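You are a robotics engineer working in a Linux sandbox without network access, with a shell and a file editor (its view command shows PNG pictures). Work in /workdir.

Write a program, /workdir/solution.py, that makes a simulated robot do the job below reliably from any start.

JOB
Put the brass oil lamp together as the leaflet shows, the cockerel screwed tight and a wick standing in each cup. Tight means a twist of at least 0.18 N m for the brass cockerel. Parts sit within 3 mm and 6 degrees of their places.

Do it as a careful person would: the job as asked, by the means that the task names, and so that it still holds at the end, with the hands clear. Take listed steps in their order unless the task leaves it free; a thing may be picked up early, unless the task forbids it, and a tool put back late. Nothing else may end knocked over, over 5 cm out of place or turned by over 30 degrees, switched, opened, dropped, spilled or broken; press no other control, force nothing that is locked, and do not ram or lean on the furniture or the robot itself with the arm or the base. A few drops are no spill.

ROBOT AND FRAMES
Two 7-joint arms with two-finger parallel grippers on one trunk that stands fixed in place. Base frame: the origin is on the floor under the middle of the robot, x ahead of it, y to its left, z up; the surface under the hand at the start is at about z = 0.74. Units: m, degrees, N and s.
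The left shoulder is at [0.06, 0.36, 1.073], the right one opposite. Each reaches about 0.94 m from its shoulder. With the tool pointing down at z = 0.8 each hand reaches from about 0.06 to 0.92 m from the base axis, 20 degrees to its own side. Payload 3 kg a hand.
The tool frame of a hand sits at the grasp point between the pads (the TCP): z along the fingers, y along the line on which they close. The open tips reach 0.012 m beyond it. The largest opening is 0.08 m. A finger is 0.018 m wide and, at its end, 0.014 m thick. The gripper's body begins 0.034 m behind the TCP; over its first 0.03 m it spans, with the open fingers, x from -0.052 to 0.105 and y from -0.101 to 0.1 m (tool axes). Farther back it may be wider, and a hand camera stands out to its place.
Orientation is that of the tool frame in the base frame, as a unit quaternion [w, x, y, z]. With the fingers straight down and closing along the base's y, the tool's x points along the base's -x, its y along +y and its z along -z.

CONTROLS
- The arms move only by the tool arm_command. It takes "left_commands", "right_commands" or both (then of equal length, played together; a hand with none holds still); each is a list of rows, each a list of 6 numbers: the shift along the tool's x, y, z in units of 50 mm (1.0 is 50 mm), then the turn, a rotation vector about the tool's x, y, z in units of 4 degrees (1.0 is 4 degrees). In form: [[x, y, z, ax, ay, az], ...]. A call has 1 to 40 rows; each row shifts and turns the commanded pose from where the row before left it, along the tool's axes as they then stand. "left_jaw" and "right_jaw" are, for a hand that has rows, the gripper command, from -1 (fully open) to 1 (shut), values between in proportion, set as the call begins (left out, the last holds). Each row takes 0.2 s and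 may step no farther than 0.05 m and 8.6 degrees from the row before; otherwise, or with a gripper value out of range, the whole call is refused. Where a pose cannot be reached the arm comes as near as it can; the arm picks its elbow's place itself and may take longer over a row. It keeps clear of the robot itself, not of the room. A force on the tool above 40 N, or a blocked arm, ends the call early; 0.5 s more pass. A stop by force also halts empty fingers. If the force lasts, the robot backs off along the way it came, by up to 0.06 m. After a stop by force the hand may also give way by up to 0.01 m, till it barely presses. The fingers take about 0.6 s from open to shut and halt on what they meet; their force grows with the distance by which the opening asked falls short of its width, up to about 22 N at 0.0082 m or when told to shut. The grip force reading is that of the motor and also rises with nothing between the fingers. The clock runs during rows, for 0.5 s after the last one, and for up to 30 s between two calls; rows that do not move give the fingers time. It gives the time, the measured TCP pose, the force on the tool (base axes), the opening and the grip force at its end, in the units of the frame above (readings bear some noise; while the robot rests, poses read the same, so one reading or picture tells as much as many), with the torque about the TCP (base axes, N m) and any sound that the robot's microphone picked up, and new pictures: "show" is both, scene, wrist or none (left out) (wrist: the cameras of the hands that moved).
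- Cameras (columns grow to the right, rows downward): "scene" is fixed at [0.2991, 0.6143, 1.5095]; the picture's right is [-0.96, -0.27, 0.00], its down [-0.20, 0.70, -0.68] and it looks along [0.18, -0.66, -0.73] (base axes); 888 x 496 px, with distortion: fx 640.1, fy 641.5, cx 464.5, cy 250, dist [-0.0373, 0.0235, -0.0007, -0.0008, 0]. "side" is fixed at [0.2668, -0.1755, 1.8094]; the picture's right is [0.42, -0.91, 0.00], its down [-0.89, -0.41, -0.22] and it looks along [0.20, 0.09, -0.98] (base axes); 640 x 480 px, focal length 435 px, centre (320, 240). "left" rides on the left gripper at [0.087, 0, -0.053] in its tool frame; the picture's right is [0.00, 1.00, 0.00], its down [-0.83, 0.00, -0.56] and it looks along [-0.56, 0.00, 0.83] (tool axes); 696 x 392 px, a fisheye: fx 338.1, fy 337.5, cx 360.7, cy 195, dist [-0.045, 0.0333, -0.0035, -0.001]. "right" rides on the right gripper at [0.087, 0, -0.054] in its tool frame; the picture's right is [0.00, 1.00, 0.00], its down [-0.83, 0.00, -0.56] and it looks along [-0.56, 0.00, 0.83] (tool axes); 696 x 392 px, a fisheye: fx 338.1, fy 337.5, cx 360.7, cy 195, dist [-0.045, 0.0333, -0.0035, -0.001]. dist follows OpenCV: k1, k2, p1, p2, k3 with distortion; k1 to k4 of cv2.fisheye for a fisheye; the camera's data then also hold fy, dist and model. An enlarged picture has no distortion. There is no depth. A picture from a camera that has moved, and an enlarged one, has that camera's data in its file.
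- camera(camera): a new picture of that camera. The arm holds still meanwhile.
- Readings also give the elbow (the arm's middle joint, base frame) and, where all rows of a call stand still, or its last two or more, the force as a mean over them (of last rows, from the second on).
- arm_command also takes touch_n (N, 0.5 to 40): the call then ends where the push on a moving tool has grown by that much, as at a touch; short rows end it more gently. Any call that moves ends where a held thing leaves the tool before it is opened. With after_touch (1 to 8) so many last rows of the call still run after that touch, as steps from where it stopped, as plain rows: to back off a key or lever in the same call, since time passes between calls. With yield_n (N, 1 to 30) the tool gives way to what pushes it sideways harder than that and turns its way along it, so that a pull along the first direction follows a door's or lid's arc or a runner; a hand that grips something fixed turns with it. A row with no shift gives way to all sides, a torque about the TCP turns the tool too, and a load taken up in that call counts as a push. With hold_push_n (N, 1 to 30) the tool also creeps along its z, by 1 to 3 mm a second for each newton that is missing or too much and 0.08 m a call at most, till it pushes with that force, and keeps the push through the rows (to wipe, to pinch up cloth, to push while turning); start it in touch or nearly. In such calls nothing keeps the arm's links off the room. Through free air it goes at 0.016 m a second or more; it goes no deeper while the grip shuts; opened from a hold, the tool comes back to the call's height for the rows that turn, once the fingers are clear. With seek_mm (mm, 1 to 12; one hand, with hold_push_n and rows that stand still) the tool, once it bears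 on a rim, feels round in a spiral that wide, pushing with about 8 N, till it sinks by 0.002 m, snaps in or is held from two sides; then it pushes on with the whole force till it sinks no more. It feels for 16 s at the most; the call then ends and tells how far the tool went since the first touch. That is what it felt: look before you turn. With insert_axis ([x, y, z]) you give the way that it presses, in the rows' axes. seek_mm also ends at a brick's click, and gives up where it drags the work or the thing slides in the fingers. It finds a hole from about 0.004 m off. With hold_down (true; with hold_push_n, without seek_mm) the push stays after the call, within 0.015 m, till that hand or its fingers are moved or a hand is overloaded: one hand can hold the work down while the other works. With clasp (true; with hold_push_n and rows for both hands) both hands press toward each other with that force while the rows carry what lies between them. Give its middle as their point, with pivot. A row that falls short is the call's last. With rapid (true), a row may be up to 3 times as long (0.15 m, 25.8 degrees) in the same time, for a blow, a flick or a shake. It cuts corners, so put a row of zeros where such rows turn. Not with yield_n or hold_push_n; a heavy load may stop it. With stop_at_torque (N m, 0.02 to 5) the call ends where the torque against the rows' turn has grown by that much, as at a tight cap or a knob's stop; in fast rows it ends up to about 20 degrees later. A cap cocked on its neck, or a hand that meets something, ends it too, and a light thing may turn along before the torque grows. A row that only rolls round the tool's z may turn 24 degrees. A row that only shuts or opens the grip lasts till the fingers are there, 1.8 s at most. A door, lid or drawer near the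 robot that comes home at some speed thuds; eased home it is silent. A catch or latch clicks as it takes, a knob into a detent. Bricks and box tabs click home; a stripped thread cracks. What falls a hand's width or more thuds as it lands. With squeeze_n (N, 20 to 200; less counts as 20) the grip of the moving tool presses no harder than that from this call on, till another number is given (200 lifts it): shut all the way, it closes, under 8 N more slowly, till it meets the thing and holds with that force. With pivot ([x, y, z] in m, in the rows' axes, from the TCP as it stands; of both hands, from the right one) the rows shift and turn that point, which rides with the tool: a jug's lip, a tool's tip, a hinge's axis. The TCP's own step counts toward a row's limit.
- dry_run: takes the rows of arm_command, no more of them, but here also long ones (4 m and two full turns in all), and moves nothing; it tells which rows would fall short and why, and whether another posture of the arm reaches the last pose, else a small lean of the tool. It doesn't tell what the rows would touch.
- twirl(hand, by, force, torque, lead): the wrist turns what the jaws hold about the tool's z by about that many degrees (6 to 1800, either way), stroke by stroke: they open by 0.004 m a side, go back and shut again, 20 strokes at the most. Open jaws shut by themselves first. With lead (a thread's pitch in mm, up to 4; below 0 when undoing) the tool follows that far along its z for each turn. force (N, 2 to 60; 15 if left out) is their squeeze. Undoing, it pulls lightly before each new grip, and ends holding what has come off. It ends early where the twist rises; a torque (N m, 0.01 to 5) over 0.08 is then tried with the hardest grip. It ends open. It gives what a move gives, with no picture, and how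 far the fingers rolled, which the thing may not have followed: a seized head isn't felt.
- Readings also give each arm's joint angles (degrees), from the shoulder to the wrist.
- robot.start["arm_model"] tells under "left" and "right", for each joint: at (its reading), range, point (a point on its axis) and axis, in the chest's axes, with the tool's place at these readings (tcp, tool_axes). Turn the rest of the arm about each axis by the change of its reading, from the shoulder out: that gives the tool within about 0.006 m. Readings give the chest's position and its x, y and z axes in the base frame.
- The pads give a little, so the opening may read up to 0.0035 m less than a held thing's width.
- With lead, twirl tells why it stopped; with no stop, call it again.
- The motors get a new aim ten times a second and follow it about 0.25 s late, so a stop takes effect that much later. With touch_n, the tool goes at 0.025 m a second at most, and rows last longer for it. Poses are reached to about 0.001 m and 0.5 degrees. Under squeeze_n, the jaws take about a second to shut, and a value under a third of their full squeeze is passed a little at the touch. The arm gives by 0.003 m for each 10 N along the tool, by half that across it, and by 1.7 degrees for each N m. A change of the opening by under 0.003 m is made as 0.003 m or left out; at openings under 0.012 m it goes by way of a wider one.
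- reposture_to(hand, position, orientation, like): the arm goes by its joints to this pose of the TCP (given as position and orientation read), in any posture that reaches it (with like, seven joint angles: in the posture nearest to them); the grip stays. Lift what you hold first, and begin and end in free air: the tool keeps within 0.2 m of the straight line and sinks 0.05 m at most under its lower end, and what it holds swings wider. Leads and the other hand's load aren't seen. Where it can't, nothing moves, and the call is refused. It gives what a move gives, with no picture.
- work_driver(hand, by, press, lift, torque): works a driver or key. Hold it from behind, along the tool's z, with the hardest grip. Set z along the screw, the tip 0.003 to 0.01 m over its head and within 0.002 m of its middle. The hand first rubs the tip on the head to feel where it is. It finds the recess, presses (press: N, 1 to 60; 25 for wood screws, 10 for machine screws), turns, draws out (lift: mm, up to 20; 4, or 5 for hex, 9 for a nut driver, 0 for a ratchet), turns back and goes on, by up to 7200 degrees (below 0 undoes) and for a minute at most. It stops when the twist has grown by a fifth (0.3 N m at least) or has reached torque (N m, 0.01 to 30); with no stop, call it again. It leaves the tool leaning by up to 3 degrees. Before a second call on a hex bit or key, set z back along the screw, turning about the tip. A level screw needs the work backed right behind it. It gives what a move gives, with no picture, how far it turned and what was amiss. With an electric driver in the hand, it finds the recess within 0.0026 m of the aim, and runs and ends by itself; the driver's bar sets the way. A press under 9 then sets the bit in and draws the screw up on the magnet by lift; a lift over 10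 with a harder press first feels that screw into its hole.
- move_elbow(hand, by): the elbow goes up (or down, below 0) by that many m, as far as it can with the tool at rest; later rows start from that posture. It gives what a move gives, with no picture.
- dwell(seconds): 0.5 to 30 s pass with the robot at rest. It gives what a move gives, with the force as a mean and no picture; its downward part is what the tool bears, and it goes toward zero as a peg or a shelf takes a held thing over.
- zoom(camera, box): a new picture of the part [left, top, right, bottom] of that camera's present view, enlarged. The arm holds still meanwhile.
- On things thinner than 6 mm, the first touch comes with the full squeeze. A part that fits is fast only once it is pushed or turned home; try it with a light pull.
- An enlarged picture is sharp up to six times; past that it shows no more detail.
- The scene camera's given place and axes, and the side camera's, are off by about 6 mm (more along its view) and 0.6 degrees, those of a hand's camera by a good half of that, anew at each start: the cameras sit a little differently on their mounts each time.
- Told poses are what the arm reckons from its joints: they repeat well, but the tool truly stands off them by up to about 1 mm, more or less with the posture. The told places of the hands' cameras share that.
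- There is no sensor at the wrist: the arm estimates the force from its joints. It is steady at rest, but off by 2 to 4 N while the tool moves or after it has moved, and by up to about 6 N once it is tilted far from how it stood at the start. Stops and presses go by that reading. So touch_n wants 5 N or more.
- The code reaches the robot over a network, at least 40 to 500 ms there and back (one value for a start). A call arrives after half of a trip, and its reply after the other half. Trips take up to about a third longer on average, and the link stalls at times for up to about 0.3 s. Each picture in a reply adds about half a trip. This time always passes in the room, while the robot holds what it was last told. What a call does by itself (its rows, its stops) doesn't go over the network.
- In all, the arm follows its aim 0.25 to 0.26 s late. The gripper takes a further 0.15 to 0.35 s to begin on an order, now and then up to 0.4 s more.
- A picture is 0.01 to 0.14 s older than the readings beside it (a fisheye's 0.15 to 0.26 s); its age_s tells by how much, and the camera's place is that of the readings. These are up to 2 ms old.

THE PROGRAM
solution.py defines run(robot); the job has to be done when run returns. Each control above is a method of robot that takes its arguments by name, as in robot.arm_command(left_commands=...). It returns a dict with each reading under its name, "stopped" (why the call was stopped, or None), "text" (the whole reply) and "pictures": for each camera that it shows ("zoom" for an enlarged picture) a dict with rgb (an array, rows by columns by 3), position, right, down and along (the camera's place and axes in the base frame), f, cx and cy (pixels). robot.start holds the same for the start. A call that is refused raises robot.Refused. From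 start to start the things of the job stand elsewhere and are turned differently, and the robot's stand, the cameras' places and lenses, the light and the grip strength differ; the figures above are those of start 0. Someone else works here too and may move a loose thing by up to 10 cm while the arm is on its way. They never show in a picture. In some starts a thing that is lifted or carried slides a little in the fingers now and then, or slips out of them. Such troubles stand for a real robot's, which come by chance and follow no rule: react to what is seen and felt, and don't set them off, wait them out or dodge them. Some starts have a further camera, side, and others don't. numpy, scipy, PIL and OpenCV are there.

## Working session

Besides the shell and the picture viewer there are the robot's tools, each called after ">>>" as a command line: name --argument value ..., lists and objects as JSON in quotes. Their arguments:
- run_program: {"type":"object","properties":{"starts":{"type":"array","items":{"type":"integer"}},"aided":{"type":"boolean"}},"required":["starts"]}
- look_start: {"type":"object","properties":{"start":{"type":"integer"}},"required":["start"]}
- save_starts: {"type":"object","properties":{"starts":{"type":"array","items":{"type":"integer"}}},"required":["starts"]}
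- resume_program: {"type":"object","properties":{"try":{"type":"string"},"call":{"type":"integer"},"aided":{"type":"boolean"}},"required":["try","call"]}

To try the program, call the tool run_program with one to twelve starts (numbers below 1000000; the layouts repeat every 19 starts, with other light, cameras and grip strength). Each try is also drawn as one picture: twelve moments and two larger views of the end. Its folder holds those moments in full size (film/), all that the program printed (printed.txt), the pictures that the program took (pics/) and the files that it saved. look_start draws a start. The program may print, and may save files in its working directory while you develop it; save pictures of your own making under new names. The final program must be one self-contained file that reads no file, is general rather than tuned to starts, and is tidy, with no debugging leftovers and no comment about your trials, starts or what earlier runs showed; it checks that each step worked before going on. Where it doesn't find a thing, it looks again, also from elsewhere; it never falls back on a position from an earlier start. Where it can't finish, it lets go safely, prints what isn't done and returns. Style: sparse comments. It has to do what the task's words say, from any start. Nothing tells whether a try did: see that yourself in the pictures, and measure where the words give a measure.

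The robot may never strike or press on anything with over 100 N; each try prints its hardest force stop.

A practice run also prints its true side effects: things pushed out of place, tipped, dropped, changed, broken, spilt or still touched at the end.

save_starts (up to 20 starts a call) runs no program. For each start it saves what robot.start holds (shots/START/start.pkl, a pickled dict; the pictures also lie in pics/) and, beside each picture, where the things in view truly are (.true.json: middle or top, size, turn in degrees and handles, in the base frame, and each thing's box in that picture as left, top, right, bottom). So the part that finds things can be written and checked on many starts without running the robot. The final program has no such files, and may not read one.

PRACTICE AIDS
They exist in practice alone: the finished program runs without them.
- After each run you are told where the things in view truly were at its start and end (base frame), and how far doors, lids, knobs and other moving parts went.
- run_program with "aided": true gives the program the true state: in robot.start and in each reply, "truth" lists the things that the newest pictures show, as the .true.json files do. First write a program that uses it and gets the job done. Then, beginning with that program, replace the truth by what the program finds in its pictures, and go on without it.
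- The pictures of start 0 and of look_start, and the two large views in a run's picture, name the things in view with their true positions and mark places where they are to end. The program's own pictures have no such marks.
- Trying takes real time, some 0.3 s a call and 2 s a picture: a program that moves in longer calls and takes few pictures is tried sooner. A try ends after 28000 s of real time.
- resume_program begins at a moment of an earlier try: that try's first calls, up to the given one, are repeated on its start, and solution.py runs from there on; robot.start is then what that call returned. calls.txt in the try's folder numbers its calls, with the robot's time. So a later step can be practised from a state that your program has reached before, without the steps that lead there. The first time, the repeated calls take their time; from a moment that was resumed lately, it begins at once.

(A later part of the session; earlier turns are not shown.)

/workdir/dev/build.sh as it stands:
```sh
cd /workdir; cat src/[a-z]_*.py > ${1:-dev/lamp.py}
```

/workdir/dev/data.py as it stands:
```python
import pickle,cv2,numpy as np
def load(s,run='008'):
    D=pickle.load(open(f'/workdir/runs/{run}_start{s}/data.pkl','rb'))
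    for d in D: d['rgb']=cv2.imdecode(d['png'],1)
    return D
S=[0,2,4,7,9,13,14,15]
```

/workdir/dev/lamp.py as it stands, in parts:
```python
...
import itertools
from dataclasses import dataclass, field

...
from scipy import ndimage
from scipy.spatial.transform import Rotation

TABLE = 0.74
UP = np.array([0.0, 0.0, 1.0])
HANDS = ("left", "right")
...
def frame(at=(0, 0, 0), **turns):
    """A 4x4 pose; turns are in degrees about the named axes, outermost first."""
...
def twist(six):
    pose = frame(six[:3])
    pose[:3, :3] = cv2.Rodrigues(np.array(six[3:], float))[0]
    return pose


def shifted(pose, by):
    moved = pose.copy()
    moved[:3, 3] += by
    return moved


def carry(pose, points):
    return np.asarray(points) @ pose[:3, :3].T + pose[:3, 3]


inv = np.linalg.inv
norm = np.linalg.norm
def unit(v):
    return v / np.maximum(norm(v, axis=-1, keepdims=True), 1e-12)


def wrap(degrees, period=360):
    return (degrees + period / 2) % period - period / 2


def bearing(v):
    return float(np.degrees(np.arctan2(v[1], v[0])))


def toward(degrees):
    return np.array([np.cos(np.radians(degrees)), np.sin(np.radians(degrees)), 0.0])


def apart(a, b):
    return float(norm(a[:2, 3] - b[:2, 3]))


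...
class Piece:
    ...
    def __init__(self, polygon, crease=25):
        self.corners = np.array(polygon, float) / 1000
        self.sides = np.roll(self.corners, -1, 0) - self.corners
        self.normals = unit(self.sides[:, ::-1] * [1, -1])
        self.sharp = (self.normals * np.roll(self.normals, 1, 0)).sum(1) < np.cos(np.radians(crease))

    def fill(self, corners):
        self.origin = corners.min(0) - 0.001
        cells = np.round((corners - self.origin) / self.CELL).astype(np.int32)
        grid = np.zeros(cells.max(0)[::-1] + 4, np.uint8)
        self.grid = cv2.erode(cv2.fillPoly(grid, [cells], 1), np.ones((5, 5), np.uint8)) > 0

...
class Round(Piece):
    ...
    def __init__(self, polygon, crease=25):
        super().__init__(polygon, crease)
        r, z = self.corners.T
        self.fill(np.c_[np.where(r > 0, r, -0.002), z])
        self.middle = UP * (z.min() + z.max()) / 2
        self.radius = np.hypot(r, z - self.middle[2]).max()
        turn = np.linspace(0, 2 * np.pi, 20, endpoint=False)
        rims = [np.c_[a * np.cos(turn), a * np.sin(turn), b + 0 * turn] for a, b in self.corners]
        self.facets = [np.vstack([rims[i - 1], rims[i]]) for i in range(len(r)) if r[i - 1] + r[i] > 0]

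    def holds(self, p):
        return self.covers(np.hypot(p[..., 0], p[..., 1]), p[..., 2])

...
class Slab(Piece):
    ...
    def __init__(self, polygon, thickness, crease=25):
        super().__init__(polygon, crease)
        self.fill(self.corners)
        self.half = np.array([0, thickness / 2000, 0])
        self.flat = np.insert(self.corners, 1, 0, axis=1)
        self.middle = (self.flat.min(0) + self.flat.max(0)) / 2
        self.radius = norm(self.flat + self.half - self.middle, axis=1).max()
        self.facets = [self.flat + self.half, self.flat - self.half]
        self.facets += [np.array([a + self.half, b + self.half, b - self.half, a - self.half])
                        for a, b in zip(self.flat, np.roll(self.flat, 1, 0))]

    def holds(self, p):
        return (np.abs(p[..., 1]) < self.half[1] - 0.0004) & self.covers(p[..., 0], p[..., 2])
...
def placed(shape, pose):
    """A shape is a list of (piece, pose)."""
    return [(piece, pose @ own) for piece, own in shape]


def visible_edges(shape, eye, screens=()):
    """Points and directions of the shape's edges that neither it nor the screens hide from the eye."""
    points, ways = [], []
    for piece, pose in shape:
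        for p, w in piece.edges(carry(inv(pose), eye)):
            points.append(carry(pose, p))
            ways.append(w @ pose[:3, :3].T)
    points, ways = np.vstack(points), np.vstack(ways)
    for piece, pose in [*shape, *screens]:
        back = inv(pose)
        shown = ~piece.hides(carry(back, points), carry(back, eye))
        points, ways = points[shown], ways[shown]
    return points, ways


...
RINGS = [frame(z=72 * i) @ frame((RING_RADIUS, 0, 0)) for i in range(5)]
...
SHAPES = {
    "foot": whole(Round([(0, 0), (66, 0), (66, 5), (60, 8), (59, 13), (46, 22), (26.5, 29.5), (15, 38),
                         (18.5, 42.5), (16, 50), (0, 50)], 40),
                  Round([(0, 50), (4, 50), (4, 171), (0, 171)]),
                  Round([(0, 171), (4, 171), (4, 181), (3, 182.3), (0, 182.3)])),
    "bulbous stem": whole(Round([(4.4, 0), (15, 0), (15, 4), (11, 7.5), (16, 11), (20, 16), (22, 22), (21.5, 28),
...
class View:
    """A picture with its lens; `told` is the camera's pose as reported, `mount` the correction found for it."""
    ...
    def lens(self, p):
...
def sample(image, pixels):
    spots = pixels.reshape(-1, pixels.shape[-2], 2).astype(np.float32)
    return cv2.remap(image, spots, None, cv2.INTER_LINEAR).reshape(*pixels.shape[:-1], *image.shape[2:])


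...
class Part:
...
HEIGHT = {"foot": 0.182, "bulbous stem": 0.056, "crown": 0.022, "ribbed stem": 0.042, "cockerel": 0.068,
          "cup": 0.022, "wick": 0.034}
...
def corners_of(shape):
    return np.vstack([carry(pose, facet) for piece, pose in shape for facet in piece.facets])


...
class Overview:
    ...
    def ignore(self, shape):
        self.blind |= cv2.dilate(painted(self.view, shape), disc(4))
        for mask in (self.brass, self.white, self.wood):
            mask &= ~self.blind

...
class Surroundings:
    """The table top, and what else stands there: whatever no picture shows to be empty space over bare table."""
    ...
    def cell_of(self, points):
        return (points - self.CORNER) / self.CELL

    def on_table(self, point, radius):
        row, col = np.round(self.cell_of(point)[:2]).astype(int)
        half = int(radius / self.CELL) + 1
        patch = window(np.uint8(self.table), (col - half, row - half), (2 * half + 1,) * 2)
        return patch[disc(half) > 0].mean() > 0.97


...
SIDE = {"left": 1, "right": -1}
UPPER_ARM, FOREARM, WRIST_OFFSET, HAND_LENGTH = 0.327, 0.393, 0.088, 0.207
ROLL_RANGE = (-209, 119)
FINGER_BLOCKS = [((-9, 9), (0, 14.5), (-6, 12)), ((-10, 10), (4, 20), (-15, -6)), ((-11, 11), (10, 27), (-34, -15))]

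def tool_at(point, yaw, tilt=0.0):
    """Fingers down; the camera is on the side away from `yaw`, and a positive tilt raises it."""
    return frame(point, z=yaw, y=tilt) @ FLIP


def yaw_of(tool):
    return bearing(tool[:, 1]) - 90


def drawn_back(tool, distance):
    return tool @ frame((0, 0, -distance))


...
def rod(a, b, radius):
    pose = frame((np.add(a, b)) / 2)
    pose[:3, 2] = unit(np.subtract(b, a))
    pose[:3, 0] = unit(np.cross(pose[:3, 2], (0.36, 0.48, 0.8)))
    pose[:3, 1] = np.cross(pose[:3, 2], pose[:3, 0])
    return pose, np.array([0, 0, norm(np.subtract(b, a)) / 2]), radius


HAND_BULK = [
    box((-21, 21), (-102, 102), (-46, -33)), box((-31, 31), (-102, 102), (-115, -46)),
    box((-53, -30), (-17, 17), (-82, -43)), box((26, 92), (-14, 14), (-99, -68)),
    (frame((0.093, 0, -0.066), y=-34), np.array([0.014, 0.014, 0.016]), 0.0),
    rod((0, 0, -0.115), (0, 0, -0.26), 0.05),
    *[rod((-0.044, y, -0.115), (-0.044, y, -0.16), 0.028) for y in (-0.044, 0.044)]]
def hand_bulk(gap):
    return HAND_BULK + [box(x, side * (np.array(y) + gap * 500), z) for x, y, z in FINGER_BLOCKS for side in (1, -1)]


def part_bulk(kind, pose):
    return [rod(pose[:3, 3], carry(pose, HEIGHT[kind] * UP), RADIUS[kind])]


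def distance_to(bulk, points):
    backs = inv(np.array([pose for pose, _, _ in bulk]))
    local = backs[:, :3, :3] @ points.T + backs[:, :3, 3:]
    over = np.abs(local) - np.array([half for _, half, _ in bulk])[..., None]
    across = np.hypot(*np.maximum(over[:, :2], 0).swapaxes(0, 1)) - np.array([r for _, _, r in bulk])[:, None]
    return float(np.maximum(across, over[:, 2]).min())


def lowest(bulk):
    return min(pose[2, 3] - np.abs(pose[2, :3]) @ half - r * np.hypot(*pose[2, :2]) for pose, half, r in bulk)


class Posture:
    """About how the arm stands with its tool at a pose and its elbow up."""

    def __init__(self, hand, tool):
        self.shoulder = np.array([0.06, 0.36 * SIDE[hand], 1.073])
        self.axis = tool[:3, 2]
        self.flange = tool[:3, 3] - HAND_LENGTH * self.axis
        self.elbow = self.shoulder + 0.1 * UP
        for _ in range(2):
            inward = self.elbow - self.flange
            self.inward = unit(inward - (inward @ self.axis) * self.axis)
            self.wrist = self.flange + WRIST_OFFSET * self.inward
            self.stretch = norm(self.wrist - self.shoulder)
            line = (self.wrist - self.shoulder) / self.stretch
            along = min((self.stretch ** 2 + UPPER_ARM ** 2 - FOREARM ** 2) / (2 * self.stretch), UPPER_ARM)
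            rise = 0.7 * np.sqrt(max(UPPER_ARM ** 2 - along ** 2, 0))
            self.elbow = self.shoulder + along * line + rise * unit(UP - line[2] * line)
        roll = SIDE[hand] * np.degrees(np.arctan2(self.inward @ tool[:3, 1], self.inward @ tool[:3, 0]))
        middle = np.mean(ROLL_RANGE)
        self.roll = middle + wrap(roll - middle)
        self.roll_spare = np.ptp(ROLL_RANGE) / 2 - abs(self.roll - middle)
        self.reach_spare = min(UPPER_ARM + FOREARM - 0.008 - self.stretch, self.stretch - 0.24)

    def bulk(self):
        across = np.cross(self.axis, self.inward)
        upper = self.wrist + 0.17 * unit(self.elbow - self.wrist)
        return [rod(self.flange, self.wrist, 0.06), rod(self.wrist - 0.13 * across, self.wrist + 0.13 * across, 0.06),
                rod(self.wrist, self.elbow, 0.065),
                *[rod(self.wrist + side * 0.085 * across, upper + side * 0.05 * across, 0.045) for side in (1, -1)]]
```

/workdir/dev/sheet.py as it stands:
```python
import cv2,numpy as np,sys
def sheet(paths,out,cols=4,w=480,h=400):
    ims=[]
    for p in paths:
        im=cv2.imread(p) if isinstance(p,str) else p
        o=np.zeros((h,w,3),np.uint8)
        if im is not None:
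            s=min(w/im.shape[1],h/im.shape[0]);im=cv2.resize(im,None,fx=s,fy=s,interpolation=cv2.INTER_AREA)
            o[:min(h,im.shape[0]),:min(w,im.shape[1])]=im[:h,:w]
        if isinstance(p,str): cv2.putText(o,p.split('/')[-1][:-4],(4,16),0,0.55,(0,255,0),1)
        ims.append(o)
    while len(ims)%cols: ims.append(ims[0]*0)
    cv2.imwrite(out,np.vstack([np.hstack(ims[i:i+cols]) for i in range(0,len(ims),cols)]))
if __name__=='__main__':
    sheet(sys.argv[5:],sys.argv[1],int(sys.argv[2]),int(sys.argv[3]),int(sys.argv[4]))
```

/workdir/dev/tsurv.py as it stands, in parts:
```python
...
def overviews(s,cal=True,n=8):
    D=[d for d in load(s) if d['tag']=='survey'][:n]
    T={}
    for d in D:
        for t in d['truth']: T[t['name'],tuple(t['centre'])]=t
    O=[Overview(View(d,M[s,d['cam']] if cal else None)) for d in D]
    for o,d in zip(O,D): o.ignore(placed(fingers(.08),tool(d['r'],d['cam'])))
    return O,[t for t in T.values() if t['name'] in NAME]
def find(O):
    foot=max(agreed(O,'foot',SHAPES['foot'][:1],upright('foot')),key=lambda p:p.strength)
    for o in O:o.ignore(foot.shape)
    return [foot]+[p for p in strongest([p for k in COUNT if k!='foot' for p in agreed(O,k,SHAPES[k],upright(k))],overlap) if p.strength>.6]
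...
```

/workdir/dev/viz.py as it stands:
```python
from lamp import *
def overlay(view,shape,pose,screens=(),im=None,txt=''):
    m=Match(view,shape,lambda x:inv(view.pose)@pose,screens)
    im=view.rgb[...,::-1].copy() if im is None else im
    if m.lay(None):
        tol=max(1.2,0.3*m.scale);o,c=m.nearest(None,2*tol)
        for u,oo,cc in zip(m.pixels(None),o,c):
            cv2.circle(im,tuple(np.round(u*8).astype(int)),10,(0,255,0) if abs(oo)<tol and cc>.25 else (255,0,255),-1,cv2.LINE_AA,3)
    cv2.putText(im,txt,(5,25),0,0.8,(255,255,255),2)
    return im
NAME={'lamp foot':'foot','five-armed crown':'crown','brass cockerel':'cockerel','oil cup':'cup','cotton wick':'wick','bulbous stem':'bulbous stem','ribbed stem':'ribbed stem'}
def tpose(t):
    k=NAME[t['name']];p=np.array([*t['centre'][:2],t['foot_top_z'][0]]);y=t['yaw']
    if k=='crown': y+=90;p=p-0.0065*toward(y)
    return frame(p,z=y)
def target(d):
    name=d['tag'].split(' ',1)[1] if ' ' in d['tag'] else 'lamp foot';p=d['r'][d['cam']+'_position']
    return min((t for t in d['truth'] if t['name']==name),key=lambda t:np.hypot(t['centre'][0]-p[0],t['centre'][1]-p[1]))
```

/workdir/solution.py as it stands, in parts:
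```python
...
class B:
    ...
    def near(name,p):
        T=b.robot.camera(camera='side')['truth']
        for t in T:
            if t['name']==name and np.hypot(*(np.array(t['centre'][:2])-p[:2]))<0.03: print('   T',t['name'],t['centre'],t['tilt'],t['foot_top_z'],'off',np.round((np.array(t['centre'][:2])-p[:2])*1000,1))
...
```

```bash
cd /workdir; python - <<'E'
p='src/b_shapes.py';s=open(p).read()
s=s.replace('''    def fill(self, corners):
''','''        self.outline = np.vstack([np.linspace(a, a + d, int(norm(d) / 0.005) + 1, endpoint=False)
                                  for a, d in zip(self.corners, self.sides)])

    def fill(self, corners):
''').replace('''< np.cos(np.radians(crease))

        self.outline''','''< np.cos(np.radians(crease))
        self.outline''')
s=s.replace('''        self.facets = [np.vstack([rims[i - 1], rims[i]]) for i in range(len(r)) if r[i - 1] + r[i] > 0]
''','''        self.facets = [np.vstack([rims[i - 1], rims[i]]) for i in range(len(r)) if r[i - 1] + r[i] > 0]
        self.skin = np.array([a * toward(t) + b * UP for a, b in self.outline
                              for t in np.linspace(0, 360, int(a / 0.001) + 1, endpoint=False)])
''')
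s=s.replace('''                        for a, b in zip(self.flat, np.roll(self.flat, 1, 0))]
''','''                        for a, b in zip(self.flat, np.roll(self.flat, 1, 0))]
        self.skin = np.vstack([np.insert(self.outline, 1, y, axis=1) for y in (self.half[1], -self.half[1])])
''')
s=s.replace('''def visible_edges(''','''def skin_of(shape):
    return np.vstack([np.empty((0, 3))] + [carry(pose, piece.skin) for piece, pose in shape])


def visible_edges(''')
open(p,'w').write(s)
p='src/d_survey.py';s=open(p).read()
open(p,'w').write(s)
E
sh dev/build.sh; cd dev; cat > t1.py <<'E'
from lamp import *
print({k:len(skin_of(v)) for k,v in SHAPES.items()})
Z={'foot':0,'bulbous stem':.05,'crown':.106,'ribbed stem':.128}
base=sum([placed(SHAPES[k],frame(z*UP)) for k,z in Z.items()],[])
cock=sum([placed(SHAPES['cockerel'],frame(.17*UP,z=a)) for a in range(0,360,20)],[])
cups=sum([placed(SHAPES['cup'],shifted(r,.105*UP))+placed(SHAPES['wick'],shifted(r,.116*UP)) for r in RINGS[1:]],[])
P=skin_of(base+cock+cups)
for name,h,gap in (('cup',.127,.056),('wick',.149,.022)):
  print(name,'yaw off',list(range(0,181,15)))
  for tilt in (-36,-30,-24,-18,-12,-6,0,10,20,30,40):
    row=[]
    for off in range(0,181,15):
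        T=tool_at((.066,0,h),180+off,tilt);ab=shifted(T,.015*UP)
        row.append(min(distance_to(hand_bulk(gap),carry(inv(t),P)) for t in (T,ab,drawn_back(ab,.03),drawn_back(ab,.06),drawn_back(ab,.085),shifted(drawn_back(ab,.085),.03*UP))))
    T=tool_at((0,0,h-(.105 if name=='cup' else .116)),0,tilt)
    print(f'{tilt:4d}',' '.join(f'{v*1000:4.0f}' for v in row),' table',round(1000*lowest([(T@p,a,b) for p,a,b in HAND_BULK])),round(1000*lowest([(T@p,a,b) for p,a,b in hand_bulk(gap)])))
E
python t1.py
```

```text
{'foot': 1609, 'bulbous stem': 445, 'crown': 800, 'ribbed stem': 236, 'cockerel': 251, 'cup': 284, 'wick': 84}
cup yaw off [0, 15, 30, 45, 60, 75, 90, 105, 120, 135, 150, 165, 180]
 -36   12   10    9    5    0    0    0    0   -2   -9  -16  -20  -22  table 2 2
 -30   12   10    9    6    0    0    0    0   -2  -10  -17  -20  -21  table 13 7
 -24   12   10    8    7    0    0    0    0   -3  -10  -15  -18  -19  table 24 7
 -18   11    8    7    7    1    0    0    0   -3   -8  -11  -13  -13  table 35 8
 -12    5    2    2    7    0    0    0    0   -2   -4   -6   -7   -7  table 46 8
  -6    0    0    0    0    0    0    0    0    0   -0   -1   -1   -1  table 53 9
   0    0    0    0    0    0    0    0    0    0    0    0    0    0  table 55 10
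  10   -5   -7   -6   -5   -2    0    0    0    0    5    0    0    0  table 51 9
  20  -15  -15  -13   -9   -3    0    0    0    1    7    0    0    0  table 44 8
  30  -21  -20  -17  -10   -1    0    0    0    0    6    0    0    0  table 33 7
  40  -21  -20  -16   -6    0    0    0    0    0    4    2    0    0  table 21 7
wick yaw off [0, 15, 30, 45, 60, 75, 90, 105, 120, 135, 150, 165, 180]
 -36   17   16   16   16   10    0    0    0    0    0    0   -3   -4  table 13 13
 -30   15   14   11   11    6    0    0    0    0    0    0   -1   -2  table 24 18
 -24    9    7    7   10    1    0    0    0    0    0    0    0    0  table 35 18
 -18    5    3    2    7    0    0    0    0    0    0    0    0    0  table 46 19
 -12    1    0    1    3    0    0    0    0    0    0    0    0    0  table 57 19
  -6    0    0    0    0    0    0    0    0    0    0    0    0    0  table 64 20
   0    0    0    0    0    0    0    0    0    0    0    0    0    0  table 66 21
  10    0    0    0    0    0    0    0    0    0    2    0    0    0  table 62 20
  20    0    0    0    0    0    0    0    0    0    9    0    0    0  table 55 19
  30   -2   -1    0    0    0    0    0    0    6   10    1    0    0  table 44 18
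  40   -4   -3    0    0    0    0    0    1   11   14    8    8    8  table 32 18
```

```bash
cd /workdir; df -h /workdir | tail -1; du -sh runs; ls runs/009_start0/pics | head -6; cat runs/009_start0/pics/$(ls runs/009_start0/pics | grep json | head -3 | tail -1) | head -c 600
python - <<'E'
p='src/e_hand.py';s=open(p).read()
old=s[s.index("class Posture:"):]
new='''class Posture:
    """About how the arm stands with its tool at a pose and its elbow up."""

    def __init__(self, hand, tool):
        self.axis = tool[:3, 2]
        self.flange = tool[:3, 3] - HAND_LENGTH * self.axis
        self.elbow = SHOULDER[hand] + 0.1 * UP
        for _ in range(2):
            inward = self.elbow - self.flange
            self.inward = unit(inward - (inward @ self.axis) * self.axis)
            self.wrist = self.flange + WRIST_OFFSET * self.inward
            self.stretch = norm(self.wrist - SHOULDER[hand])
            line = (self.wrist - SHOULDER[hand]) / self.stretch
            along = min((self.stretch ** 2 + UPPER_ARM ** 2 - FOREARM ** 2) / (2 * self.stretch), UPPER_ARM)
            rise = 0.7 * np.sqrt(max(UPPER_ARM ** 2 - along ** 2, 0))
            self.elbow = SHOULDER[hand] + along * line + rise * unit(UP - line[2] * line)
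        roll = SIDE[hand] * bearing(self.inward @ tool[:3, :2])
        roll = ROLL_MIDDLE + wrap(roll - ROLL_MIDDLE)
        self.roll_spare = ROLL_HALF - abs(roll - ROLL_MIDDLE)
        self.outward = bearing(line)
        about = self.outward + SIDE[hand] * roll
        self.yaw = about + wrap(yaw_of(tool) - about)

    def bulk(self):
        across = 0.09 * np.cross(self.axis, self.inward)
        return [rod(self.flange, self.wrist, 0.06), rod(self.wrist - across, self.wrist + across, 0.06),
                rod(self.wrist, self.elbow, 0.075)]


'''
s=s.replace(old,new)
s=s.replace('''ROLL_RANGE = (-209, 119)
''','''STRETCH = (0.20, 0.712)
ROLL_MIDDLE, ROLL_HALF = -45, 164
''').replace('''UPPER_ARM, FOREARM''','''SHOULDER = {hand: np.array([0.06, 0.36 * side, 1.073]) for hand, side in SIDE.items()}
UPPER_ARM, FOREARM''',1)
s=s.replace('''def distance_to(bulk, points):
''','''def distance_to(bulk, points):
    if not len(points):
        return 1.0
''')
open(p,'w').write(s)
E
cat > src/f_arms.py <<'E'
# ---------------------------------------------------------------- moving and looking

TRAVEL = 1.06
PARKED = {hand: tool_at((0.36, 0.48 * side, 1.10), 0) for hand, side in SIDE.items()}
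STILL = [0.0] * 6


class Setback(Exception):
    """A step did not go as planned."""


def overhead(hand, tool):
    """The tool at travelling height, drawn toward the shoulder as far as the arm needs."""
    high = shifted(tool, max(TRAVEL - tool[2, 3], 0) * UP)
    posture = Posture(hand, high)
    return shifted(high, 1.05 * min(STRETCH[1] - 0.03 - posture.stretch, 0) * toward(posture.outward))


def leg(hand, start, end):
    """Poses a row apart from start to end, turning the way round that the wrist allows."""
    turn = Posture(hand, end).yaw - Posture(hand, start).yaw
    rest = Rotation.from_matrix((inv(start) @ frame(z=-turn) @ end)[:3, :3]).as_rotvec()
    way = end[:3, 3] - start[:3, 3]
    count = int(max(norm(way) / 0.045, np.hypot(turn, np.degrees(norm(rest))) / 7.8)) + 1
    poses = []
    for share in np.arange(1, count + 1) / count:
        poses.append(frame(z=turn * share) @ start @ twist([0, 0, 0, *(rest * share)]))
        poses[-1][:3, 3] = start[:3, 3] + way * share
    return poses


def route(hand, start, end):
    across = leg(hand, overhead(hand, start), overhead(hand, end))
    return [overhead(hand, pose) for pose in (start, *across[4:-2:5], end)] + [end]


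def rows_through(poses):
    steps = [inv(a) @ b for a, b in zip(poses, poses[1:])]
    return [np.r_[step[:3, 3] / 0.05, Rotation.from_matrix(step[:3, :3]).as_rotvec(degrees=True) / 4].tolist()
            for step in steps]


def mismatch(a, b):
    step = inv(a) @ b
    return norm(step[:3, 3]), np.degrees(Rotation.from_matrix(step[:3, :3]).magnitude())


class Arms:
    def __init__(self, robot):
        self.robot, self.now = robot, robot.start
        self.mount = {hand: np.zeros(6) for hand in HANDS}
        self.camera = {}

    def tool(self, hand):
        pose = frame(self.now[f"{hand}_position"])
        pose[:3, :3] = Rotation.from_quat(np.roll(self.now[f"{hand}_orientation"], -1)).as_matrix()
        return pose

    def gap(self, hand):
        return self.now[f"{hand}_finger_gap"]

    def fingers(self, hand):
        return placed(fingers(self.gap(hand)), self.tool(hand))

    def play(self, rows, gap=None, **options):
        """Plays each hand's rows and lets the arms settle; False if something stopped them."""
        count = max(map(len, rows.values())) + 1
        if gap is not None:
            options.update({f"{hand}_jaw": float(np.clip(1 - gap / 0.04, -1, 1)) for hand in rows})
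        for first in range(0, count, 40):
            self.now = self.robot.arm_command(**options, **{
                f"{hand}_commands": (own + [STILL] * count)[:count][first:first + 40] for hand, own in rows.items()})
            if self.now["stopped"]:
                return False
        return True

    def rows(self, hand, stops):
        poses = [self.tool(hand)]
        for stop in stops:
            poses += leg(hand, poses[-1], stop)
        return rows_through(poses)

    def feel(self, hand, *stops, force=7):
        """Goes slowly through the stops; False if it touched something on the way."""
        return self.play({hand: self.rows(hand, stops)}, touch_n=force)

    def go(self, hand, *stops, **options):
        if not self.play({hand: self.rows(hand, stops)}, **options):
            raise Setback(self.now["stopped"])
        distance, angle = mismatch(self.tool(hand), stops[-1])
        if distance > 0.012 or angle > 4:
            raise Setback(f"the {hand} arm fell short")

    def jaws(self, hand, gap):
        self.play({hand: []}, gap)

    def park(self, hand):
        if apart(self.tool(hand), PARKED[hand]) > 0.02:
            self.go(hand, *route(hand, self.tool(hand), PARKED[hand]))

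    def make_way(self, hand):
        self.park(HANDS[hand == "left"])

    def travel(self, hand, end, gap=None):
        self.make_way(hand)
        self.go(hand, *route(hand, self.tool(hand), end), gap=gap)

    def reaches(self, hand, stops):
        self.make_way(hand)
        poses = [self.tool(hand), *route(hand, self.tool(hand), stops[0]), *stops[1:]]
        return "fall short" not in self.robot.dry_run(**{f"{hand}_commands": rows_through(poses)})["text"]

    def look(self, hand):
        view = View(self.robot.camera(camera=hand)["pictures"][hand], self.mount[hand])
        self.camera[hand] = view, inv(self.tool(hand)) @ view.pose
        return view

    def would_see(self, hand, tool, points):
        """The pixels of the points with the tool at a pose."""
        view, on_tool = self.camera[hand]
        return view.lens(carry(inv(tool @ on_tool), points))

    def zoom(self, hand, shape, margin):
        points = corners_of(shape)
        pixels = self.would_see(hand, self.tool(hand), np.vstack([points + margin * toward(a) for a in (0, 90, 180, 270)]))
        size = np.array(self.camera[hand][0].rgb.shape[1::-1])
        low, high = np.clip([pixels.min(0) - 6, pixels.max(0) + 6], 0, size)
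        half = np.clip((high - low).max() / 2, 58, size[1] / 2 - 1)
        middle = np.clip((low + high) / 2, half, size - half)
        box = [int(v) for v in (*(middle - half), *(middle + half))]
        return View(self.robot.zoom(camera=hand, box=box)["pictures"]["zoom"], self.mount[hand])


E
cat > src/g_plan.py <<'E'
# ---------------------------------------------------------------- planning

STACK = {"foot": 0.0, "bulbous stem": 0.050, "crown": 0.106, "ribbed stem": 0.128, "cockerel": 0.170}
PLACES = [(kind, frame(height * UP)) for kind, height in STACK.items()] + [
    (kind, shifted(ring, height * UP)) for kind, height in (("cup", 0.105), ("wick", 0.116)) for ring in RINGS]
FOOT, BULB, CROWN, RIB, COCKEREL = range(5)
ROD_TIP = TABLE + HEIGHT["foot"]
ROD_GRIP_FLOOR = ROD_TIP - 0.031

GRIP_HEIGHT = {"foot": 0.157, "bulbous stem": 0.058, "crown": 0.023, "ribbed stem": 0.039, "cockerel": 0.050,
               "cup": 0.022, "wick": 0.033}
GRIP_WIDTH = {"foot": 0.008, "bulbous stem": 0.0265, "crown": 0.0265, "ribbed stem": 0.0265, "cockerel": 0.008,
              "cup": 0.0428, "wick": 0.005}
OPENING = {kind: max(width + 0.015, 0.022) for kind, width in GRIP_WIDTH.items()} | {"foot": 0.03, "cockerel": 0.03}
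SYMMETRY = {"crown": 72, "cockerel": 180}

# A grip is the tool's tilt and its yaw against the part. Cups and wicks go in with the hand leaning off the cockerel.
FITTING_GRIPS = {"foot": [(0, 0), (15, 0), (-15, 0)], "bulbous stem": [(0, 0)], "ribbed stem": [(0, 0)],
                 "crown": [(0, 0), (0, 24), (0, 48)], "cockerel": [(0, 0)],
                 "cup": [(-18, 0), (-24, 0), (-29, 0)], "wick": [(-24, 0), (-18, 0), (-30, 0)]}
ANY_GRIPS = {kind: [(tilt, yaw) for tilt in (0, -18, 18, -28, 32) for yaw in sorted({yaw for _, yaw in grips})]
             for kind, grips in FITTING_GRIPS.items()}
LEAST_EASE = 0.25


class Lamp:
    def __init__(self, pose):
        self.pose, self.fitted, self.beak = pose, {FOOT}, 0.0

    def part(self, place):
        kind, own = PLACES[place]
        return Part(kind, self.pose @ own @ frame(z=self.beak * (place == COCKEREL)))

    def shape(self, but=None):
        return [piece for place in self.fitted - {but} for piece in self.part(place).shape]

    def finished(self, but=()):
        """All that will stand there, with the cockerel facing every way."""
        parts = [self.part(place) for place in range(len(PLACES)) if place not in but]
        parts += [Part("cockerel", self.part(COCKEREL).pose @ frame(z=yaw)) for yaw in range(24, 360, 24)]
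        return [piece for part in parts for piece in part.shape]

    def open_places(self):
        """The places of the leaflet's next step."""
        waiting = [place for place in range(len(PLACES)) if place not in self.fitted]
        return [place for place in waiting if PLACES[place][0] == PLACES[waiting[0]][0]]


class Station:
    """Where a part is taken up or let go, the yaws that the tool may have against it there, and what stands near."""

    def __init__(self, part, things, yaws=None, sweep=0, place=None):
        self.part, self.sweep, self.place = part, sweep, place
        self.yaws = yaws or range(0, 360, SYMMETRY.get(part.kind, 15))
        self.skin = skin_of([(piece, pose) for piece, pose in things if apart(pose, part.pose) < 0.27])
        self.stances = {}

    def tool(self, grip, yaw):
        return self.part.pose @ tool_at(GRIP_HEIGHT[self.part.kind] * UP, yaw + grip[1], grip[0])


def station_on(lamp, place, things):
    part = lamp.part(place)
    if part.kind not in STACK:
        return Station(part, things, range(135, 226, 15), place=place)
    part.pose[2, 3] = max(part.pose[2, 3], ROD_GRIP_FLOOR - GRIP_HEIGHT[part.kind])
    if part.kind == "cockerel":
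        return Station(part, [], range(0, 360, 15), 180, place)
    return Station(part, [], place=place)


def approach(tool):
    """The poses from which the hand looks at a station, and from which it goes straight down to it."""
    above = shifted(tool, 0.015 * UP)
    return drawn_back(above, 0.085), above


@dataclass
class Way:
    ease: float
    hand: str
    source: Station
    take: np.ndarray
    goal: Station
    leave: np.ndarray


class Planner:
    def __init__(self, room):
        self.room, self.barred = room, []

    def room_for(self, hand, tool, bulk, skin):
        posture = Posture(hand, tool)
        yield min(posture.roll_spare / 45, (STRETCH[1] - posture.stretch) / 0.03, (posture.stretch - STRETCH[0]) / 0.06)
        for points, plenty in ((skin, 0.015), (self.room.points, 0.025)):
            points = points[(np.abs(points - tool[:3, 3]) < (0.35, 0.35, 0.3)).all(1)]
            local = carry(inv(tool), points)
            yield distance_to(bulk, local[(np.abs(local) < (0.14, 0.13, 0.3)).all(1) & (local[:, 2] < 0.09)]) / plenty
            yield distance_to(posture.bulk(), points[points[:, 2] > posture.wrist[2] - 0.13]) / plenty

    def ease(self, hand, station, tool, floor=0.0):
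        """The least reach and clearance on the way to the tool's pose; 1 is plenty, `floor` or less counts as 0."""
        if any(hand == other and (np.array(mismatch(tool, pose)) < (0.012, 5)).all() for other, pose in self.barred):
            return 0.0
        kind, (hover, _) = station.part.kind, approach(tool)
        empty = hand_bulk(OPENING[kind])
        laden = empty + ([] if kind == "foot" else part_bulk(kind, inv(tool) @ station.part.pose))
        least = 1.0
        for pose, bulk in ((tool, empty), (drawn_back(hover, -0.045), laden), (hover, laden),
                           (shifted(hover, (overhead(hand, hover) - hover)[:3, 3] / 2), laden)):
            for value in self.room_for(hand, pose, bulk, station.skin):
                least = min(least, value)
                if least <= floor:
                    return 0.0
        return least

    def stance(self, hand, station, grip):
        """The easiest pose of the tool at the station, with its ease."""
        if (hand, grip) not in station.stances:
            best = 0.0, None
            if norm((station.part.pose[:3, 3] - SHOULDER[hand])[:2]) < 0.93:
                for yaw in sorted(station.yaws, key=lambda y: -Posture(hand, station.tool(grip, y)).roll_spare):
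                    floor = max(best[0], LEAST_EASE)
                    ease = 1.0
                    for back in range(0, station.sweep + 1, 45):
                        ease = ease and min(ease, self.ease(hand, station, station.tool(grip, yaw - back), floor))
                    if ease > best[0]:
                        best = ease, station.tool(grip, yaw)
                    if ease >= 1:
                        break
            station.stances[hand, grip] = best
        return station.stances[hand, grip]

    def hands_for(self, station, grips):
        return {hand: max(self.stance(hand, station, grip)[0] for grip in grips[station.part.kind]) for hand in HANDS}

    def way(self, source, goal, grips):
        ways = []
        for hand, (rank, grip) in itertools.product(HANDS, enumerate(grips[source.part.kind])):
            first, take = self.stance(hand, source, grip)
            second, leave = self.stance(hand, goal, grip) if first else (0, None)
            if second:
                ease = (min(first, second) + 0.2 * max(first, second)) * 0.95 ** rank
                ways.append(Way(ease, hand, source, take, goal, leave))
        return max(ways, key=lambda way: way.ease, default=None)

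    def best_way(self, sources, goals):
        """The easiest of the ways that together serve the most goals."""
        ways = [[self.way(source, goal, FITTING_GRIPS) for goal in goals] for source in sources]
        worth = np.array([[1 + way.ease if way else 0 for way in row] for row in ways])
        row, col = max(zip(*linear_sum_assignment(worth, maximize=True)), key=lambda pair: worth[pair])
        return ways[row][col]

    def lamp_at(self, point, wanted):
        """The lamp at the point with its crown turned for the best access; None if none has the wanted ease."""
        best = wanted, None
        for heading in range(0, 72, 12):
            lamp, eases = Lamp(frame(point, z=heading)), []
            for place in sorted(range(COCKEREL, len(PLACES)), key=lambda p: -lamp.part(p).pose[0, 3]):
                own = [p for p in range(place, len(PLACES)) if (p - place) % 5 == 0]
                eases.append(self.hands_for(station_on(lamp, place, lamp.finished(own)), FITTING_GRIPS).values())
                if max(eases[-1]) < wanted:
                    break
            else:
                worth = min(map(max, eases)) + 0.2 * np.mean([sum(both) for both in eases])
                best = max(best, (worth, lamp), key=lambda pair: pair[0])
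        return best[1]

    def spots(self, radius, step):
        """Points of the table with that much room about them."""
        grid = [np.array([x, y, TABLE]) for x in np.arange(0.3, 0.8, step) for y in np.arange(-0.42, 0.43, step)]
        return [spot for spot in grid if self.room.on_table(spot, radius)]

    def clearance(self, start, end=None):
        return off_line(self.room.points, start, start if end is None else end).min(initial=1.0)


def off_line(points, start, end):
    """How far the points lie from a stretch of line, seen from above."""
    points, way = (np.atleast_2d(points) - start)[:, :2], (end - start)[:2]
    return norm(points - np.clip(points @ way / (way @ way + 1e-12), 0, 1)[:, None] * way, axis=1)


E
sed -i 's/^from scipy.spatial.transform import Rotation/from scipy.optimize import least_squares, linear_sum_assignment\nfrom scipy.spatial.transform import Rotation/; s/from dataclasses import dataclass, field/from dataclasses import dataclass/' src/a_geom.py
sh dev/build.sh; cd dev; cat > mkworld.py <<'E'
from tsurv import *
Wd={}
for s in S:
    O,T=overviews(s);F=[p for p in find(O) if p.strength>.68]
    for o in O:
        for p in F:o.ignore(p.shape)
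    Wd[s]=(F,Surroundings(O,F))
pickle.dump(Wd,open('worlds.pkl','wb'))
E
python mkworld.py; cat > tplan.py <<'E'
from lamp import *
import pickle,time
Wd=pickle.load(open('worlds.pkl','rb'))
for s,(F,W) in Wd.items():
    P=Planner(W);t0=time.time();foot=F[0].pose[:3,3]
    L=P.lamp_at(foot,.25);print(s,np.round(foot[:2],2),'clear %.2f'%P.clearance(foot),L and round(bearing(L.pose[:,0])),round(time.time()-t0,1))
    if L:
        print('   ',[ '/'.join('%.1f'%v for v in P.hands_for(station_on(L,p,L.finished([q for q in range(p,15) if (q-p)%5==0])),FITTING_GRIPS).values()) for p in range(1,15)])
    L=L or Lamp(frame(foot));t0=time.time()
    out=[]
    for p in F[1:]:
        th=[x for q in F[1:] if q is not p for x in q.shape]
        a=P.hands_for(Station(p,th+L.shape()),ANY_GRIPS);b=P.hands_for(Station(p,th+(L.finished() if p.kind not in('crown','bulbous stem') else L.shape())),FITTING_GRIPS)
        out.append(f"{p.kind[:3]} {max(a.values()):.1f}:{b['left']:.1f}/{b['right']:.1f}")
    print('   ',' '.join(sorted(out)),round(time.time()-t0,1))
E
python tplan.py
```

```text
/dev/vda        252G  2.0G   80G   3% /
536M	runs
156_side.json
156_side.png
161_right.json
161_right.png
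162_zoom.json
162_zoom.png
{"position": [0.4633, -0.2077, 0.8433], "right": [-0.3408, 0.9402, -0.0028], "down": [0.5739, 0.2104, 0.7914], "along": [0.7447, 0.2681, -0.6112], "f": 1162.5, "cx": 342.6, "cy": 279.6, "age_s": 0.234}0 [ 0.52 -0.01] clear 0.23 24 17.9
    ['1.0/1.0', '1.0/1.0', '1.0/1.0', '1.0/1.0', '0.8/0.8', '0.9/0.4', '0.9/0.9', '0.5/0.9', '0.6/0.9', '0.5/0.5', '0.5/0.5', '0.5/0.5', '0.5/0.5', '0.5/0.5']
    bul 1.0:1.0/1.0 coc 1.0:1.0/1.0 cro 1.0:1.0/0.6 cup 1.0:0.0/1.0 cup 1.0:0.4/1.0 cup 1.0:0.6/1.0 cup 1.0:1.0/0.8 cup 1.0:1.0/1.0 rib 1.0:1.0/1.0 wic 1.0:0.0/0.6 wic 1.0:0.6/1.0 wic 1.0:0.9/0.6 wic 1.0:1.0/1.0 wic 1.0:1.0/1.0 5.3
2 [0.68 0.05] clear 0.19 36 7.8
    ['1.0/1.0', '1.0/1.0', '1.0/1.0', '1.0/1.0', '0.7/0.0', '0.9/0.5', '0.9/0.9', '0.5/0.9', '0.0/0.5', '0.5/0.0', '0.5/0.5', '0.5/0.5', '0.5/0.5', '0.0/0.5']
    bul 1.0:1.0/1.0 coc 1.0:1.0/1.0 cro 1.0:1.0/0.0 cup 1.0:0.6/0.6 cup 1.0:0.9/1.0 cup 1.0:1.0/1.0 cup 1.0:1.0/1.0 cup 1.0:1.0/1.0 rib 1.0:1.0/1.0 wic 0.5:0.0/0.0 wic 1.0:0.0/1.0 wic 1.0:0.0/1.0 wic 1.0:1.0/1.0 wic 1.0:1.0/1.0 2.7
4 [0.71 0.12] clear 0.15 None 0.2
    bul 1.0:1.0/0.0 coc 1.0:1.0/1.0 cro 1.0:1.0/0.0 cup 1.0:1.0/0.4 cup 1.0:1.0/0.9 cup 1.0:1.0/1.0 cup 1.0:1.0/1.0 cup 1.0:1.0/1.0 rib 1.0:1.0/1.0 wic 1.0:0.8/1.0 wic 1.0:1.0/1.0 wic 1.0:1.0/1.0 wic 1.0:1.0/1.0 wic 1.0:1.0/1.0 3.4
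7 [ 0.66 -0.01] clear 0.23 48 10.8
    ['1.0/1.0', '1.0/1.0', '1.0/1.0', '1.0/1.0', '0.9/0.0', '0.9/0.6', '0.9/0.9', '0.4/0.9', '0.0/0.5', '0.5/0.0', '0.5/0.5', '0.5/0.5', '0.5/0.5', '0.0/0.5']
    bul 1.0:1.0/1.0 coc 1.0:1.0/1.0 cro 1.0:1.0/0.0 cup 0.0:0.0/0.0 cup 1.0:0.0/0.8 cup 1.0:0.0/0.8 cup 1.0:0.7/0.0 cup 1.0:1.0/0.6 rib 1.0:0.7/0.7 wic 1.0:0.0/0.6 wic 1.0:0.0/1.0 wic 1.0:0.7/0.6 wic 1.0:1.0/1.0 wic 1.0:1.0/1.0 4.3
9 [0.75 0.02] clear 0.15 None 0.1
    bul 1.0:1.0/0.0 coc 1.0:1.0/0.0 cro 1.0:1.0/0.0 cup 1.0:0.0/0.5 cup 1.0:1.0/0.4 cup 1.0:1.0/1.0 cup 1.0:1.0/1.0 cup 1.0:1.0/1.0 rib 1.0:1.0/0.7 wic 1.0:0.0/0.8 wic 1.0:1.0/0.0 wic 1.0:1.0/0.6 wic 1.0:1.0/1.0 wic 1.0:1.0/1.0 2.9
13 [ 0.62 -0.04] clear 0.20 36 14.3
    ['1.0/1.0', '1.0/1.0', '1.0/1.0', '1.0/1.0', '0.7/0.0', '0.9/0.5', '0.9/0.9', '0.5/0.9', '0.0/0.8', '0.5/0.0', '0.5/0.5', '0.5/0.5', '0.5/0.5', '0.0/0.5']
    bul 1.0:1.0/1.0 coc 1.0:1.0/1.0 cro 1.0:1.0/0.0 cup 0.5:0.0/0.0 cup 1.0:0.6/1.0 cup 1.0:0.7/0.7 cup 1.0:1.0/1.0 cup 1.0:1.0/1.0 rib 1.0:1.0/1.0 wic 0.7:0.7/0.3 wic 0.8:0.0/0.7 wic 1.0:0.0/0.5 wic 1.0:0.0/1.0 wic 1.0:1.0/1.0 3.8
14 [0.56 0.18] clear 0.22 24 14.1
    ['1.0/1.0', '1.0/1.0', '1.0/1.0', '1.0/1.0', '0.9/0.0', '0.9/0.4', '0.9/0.8', '0.6/0.9', '0.5/0.9', '0.5/0.0', '0.5/0.3', '0.5/0.5', '0.5/0.5', '0.5/0.5']
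    bul 1.0:0.8/1.0 coc 1.0:0.0/0.0 cro 1.0:1.0/0.0 cup 1.0:1.0/0.8 cup 1.0:1.0/1.0 cup 1.0:1.0/1.0 cup 1.0:1.0/1.0 cup 1.0:1.0/1.0 rib 1.0:1.0/0.0 wic 0.8:0.8/0.8 wic 1.0:0.6/1.0 wic 1.0:0.7/1.0 wic 1.0:1.0/0.8 wic 1.0:1.0/1.0 4.0
15 [0.6  0.15] clear 0.21 36 14.1
    ['1.0/1.0', '1.0/1.0', '1.0/1.0', '1.0/0.9', '0.9/0.0', '0.9/0.5', '0.9/0.9', '0.5/0.9', '0.6/0.7', '0.5/0.0', '0.5/0.5', '0.5/0.5', '0.5/0.5', '0.5/0.5']
    bul 1.0:1.0/1.0 coc 1.0:1.0/1.0 cro 1.0:1.0/0.0 cup 1.0:0.3/1.0 cup 1.0:0.9/1.0 cup 1.0:1.0/0.6 cup 1.0:1.0/1.0 cup 1.0:1.0/1.0 rib 1.0:0.0/0.0 wic 0.0:0.0/0.0 wic 1.0:0.0/1.0 wic 1.0:0.4/1.0 wic 1.0:0.4/1.0 wic 1.0:1.0/1.0 2.4
```

```bash
cd /workdir/dev; cat > t1.py <<'E'
from tsurv import *
ims=[]
for s in (7,15,0,13):
    D=load(s);print(s,{t['name']:t for d in D for t in d['truth'] if 'leaf' in t['name'] or t.get('size',[0])[0]>.3})
    O,T=overviews(s);F,W=pickle.load(open('worlds.pkl','rb'))[s]
    # lean of the sheet by agreement of two views
    j0,j1=[int(W.cell_of(np.array([0,y,0]))[1]) for y in (F[0].pose[1,3]-.1,F[0].pose[1,3]+.05)]
    fr=[np.argmax((W.heights[:,j]>.15)&(np.arange(210)>110)) for j in (j0,j1)]
    a,b=[np.array([f,j,0])*W.CELL+W.CORNER for f,j in zip(fr,(j0,j1))]
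    u=unit(b-a);n=np.cross(u,UP);res=[]
    for off in np.arange(-.01,.03,.003):
      for ln in range(5,50,2):
        v=UP*np.cos(np.radians(ln))+n*np.sin(np.radians(ln))
        G=a+n*off+np.arange(0,.15,.002)[None,:,None]*u+np.arange(.02,.2,.002)[:,None,None]*v
        I=[sample(o.view.rgb[...,1].copy(),o.view.pixels(G)).astype(float) for o in (O[0],O[1],O[6],O[7])]
        I=[(i-cv2.GaussianBlur(i,(0,0),5)) for i in I];I=[i/i.std() for i in I]
        res.append((round(float(np.mean([(p*q).mean() for p,q in itertools.combinations(I,2)])),2),ln,round(float(off),3)))
    print(a,b,sorted(res)[-3:])
    ims+=[O[6].view.rgb[...,::-1].copy(),O[7].view.rgb[...,::-1].copy()]
sheet(ims[:4],'a.jpg',2,696,392)
E
python t1.py | cut -c1-400
```

```text
7 {'leaflet': {'name': 'leaflet', 'centre': [0.973, -0.042, 0.873], 'size': [0.42, 0.193, 0.265], 'yaw': -99.0, 'tilt': 0, 'foot_top_z': [0.74, 1.005]}}
[ 0.875 -0.11   0.74 ] [0.9  0.04 0.74] [(0.05, 21, 0.011), (0.05, 21, 0.014), (0.05, 23, 0.008)]
15 {}
[0.91  0.045 0.74 ] [0.925 0.195 0.74 ] [(0.02, 45, 0.011), (0.02, 47, 0.005), (0.02, 47, 0.008)]
0 {'leaflet': {'name': 'leaflet', 'centre': [0.852, 0.054, 0.873], 'size': [0.42, 0.193, 0.265], 'yaw': -97.0, 'tilt': 0, 'foot_top_z': [0.74, 1.005]}}
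[ 0.76 -0.11  0.74] [0.765 0.04  0.74 ] [(0.07, 19, -0.01), (0.07, 19, -0.007), (0.07, 21, -0.01)]
13 {'leaflet': {'name': 'leaflet', 'centre': [0.925, 0.039, 0.873], 'size': [0.42, 0.193, 0.265], 'yaw': -95.0, 'tilt': 0, 'foot_top_z': [0.74, 1.005]}}
[ 0.85  -0.145  0.74 ] [0.83  0.005 0.74 ] [(0.04, 25, -0.01), (0.04, 25, -0.007), (0.05, 27, -0.01)]
```

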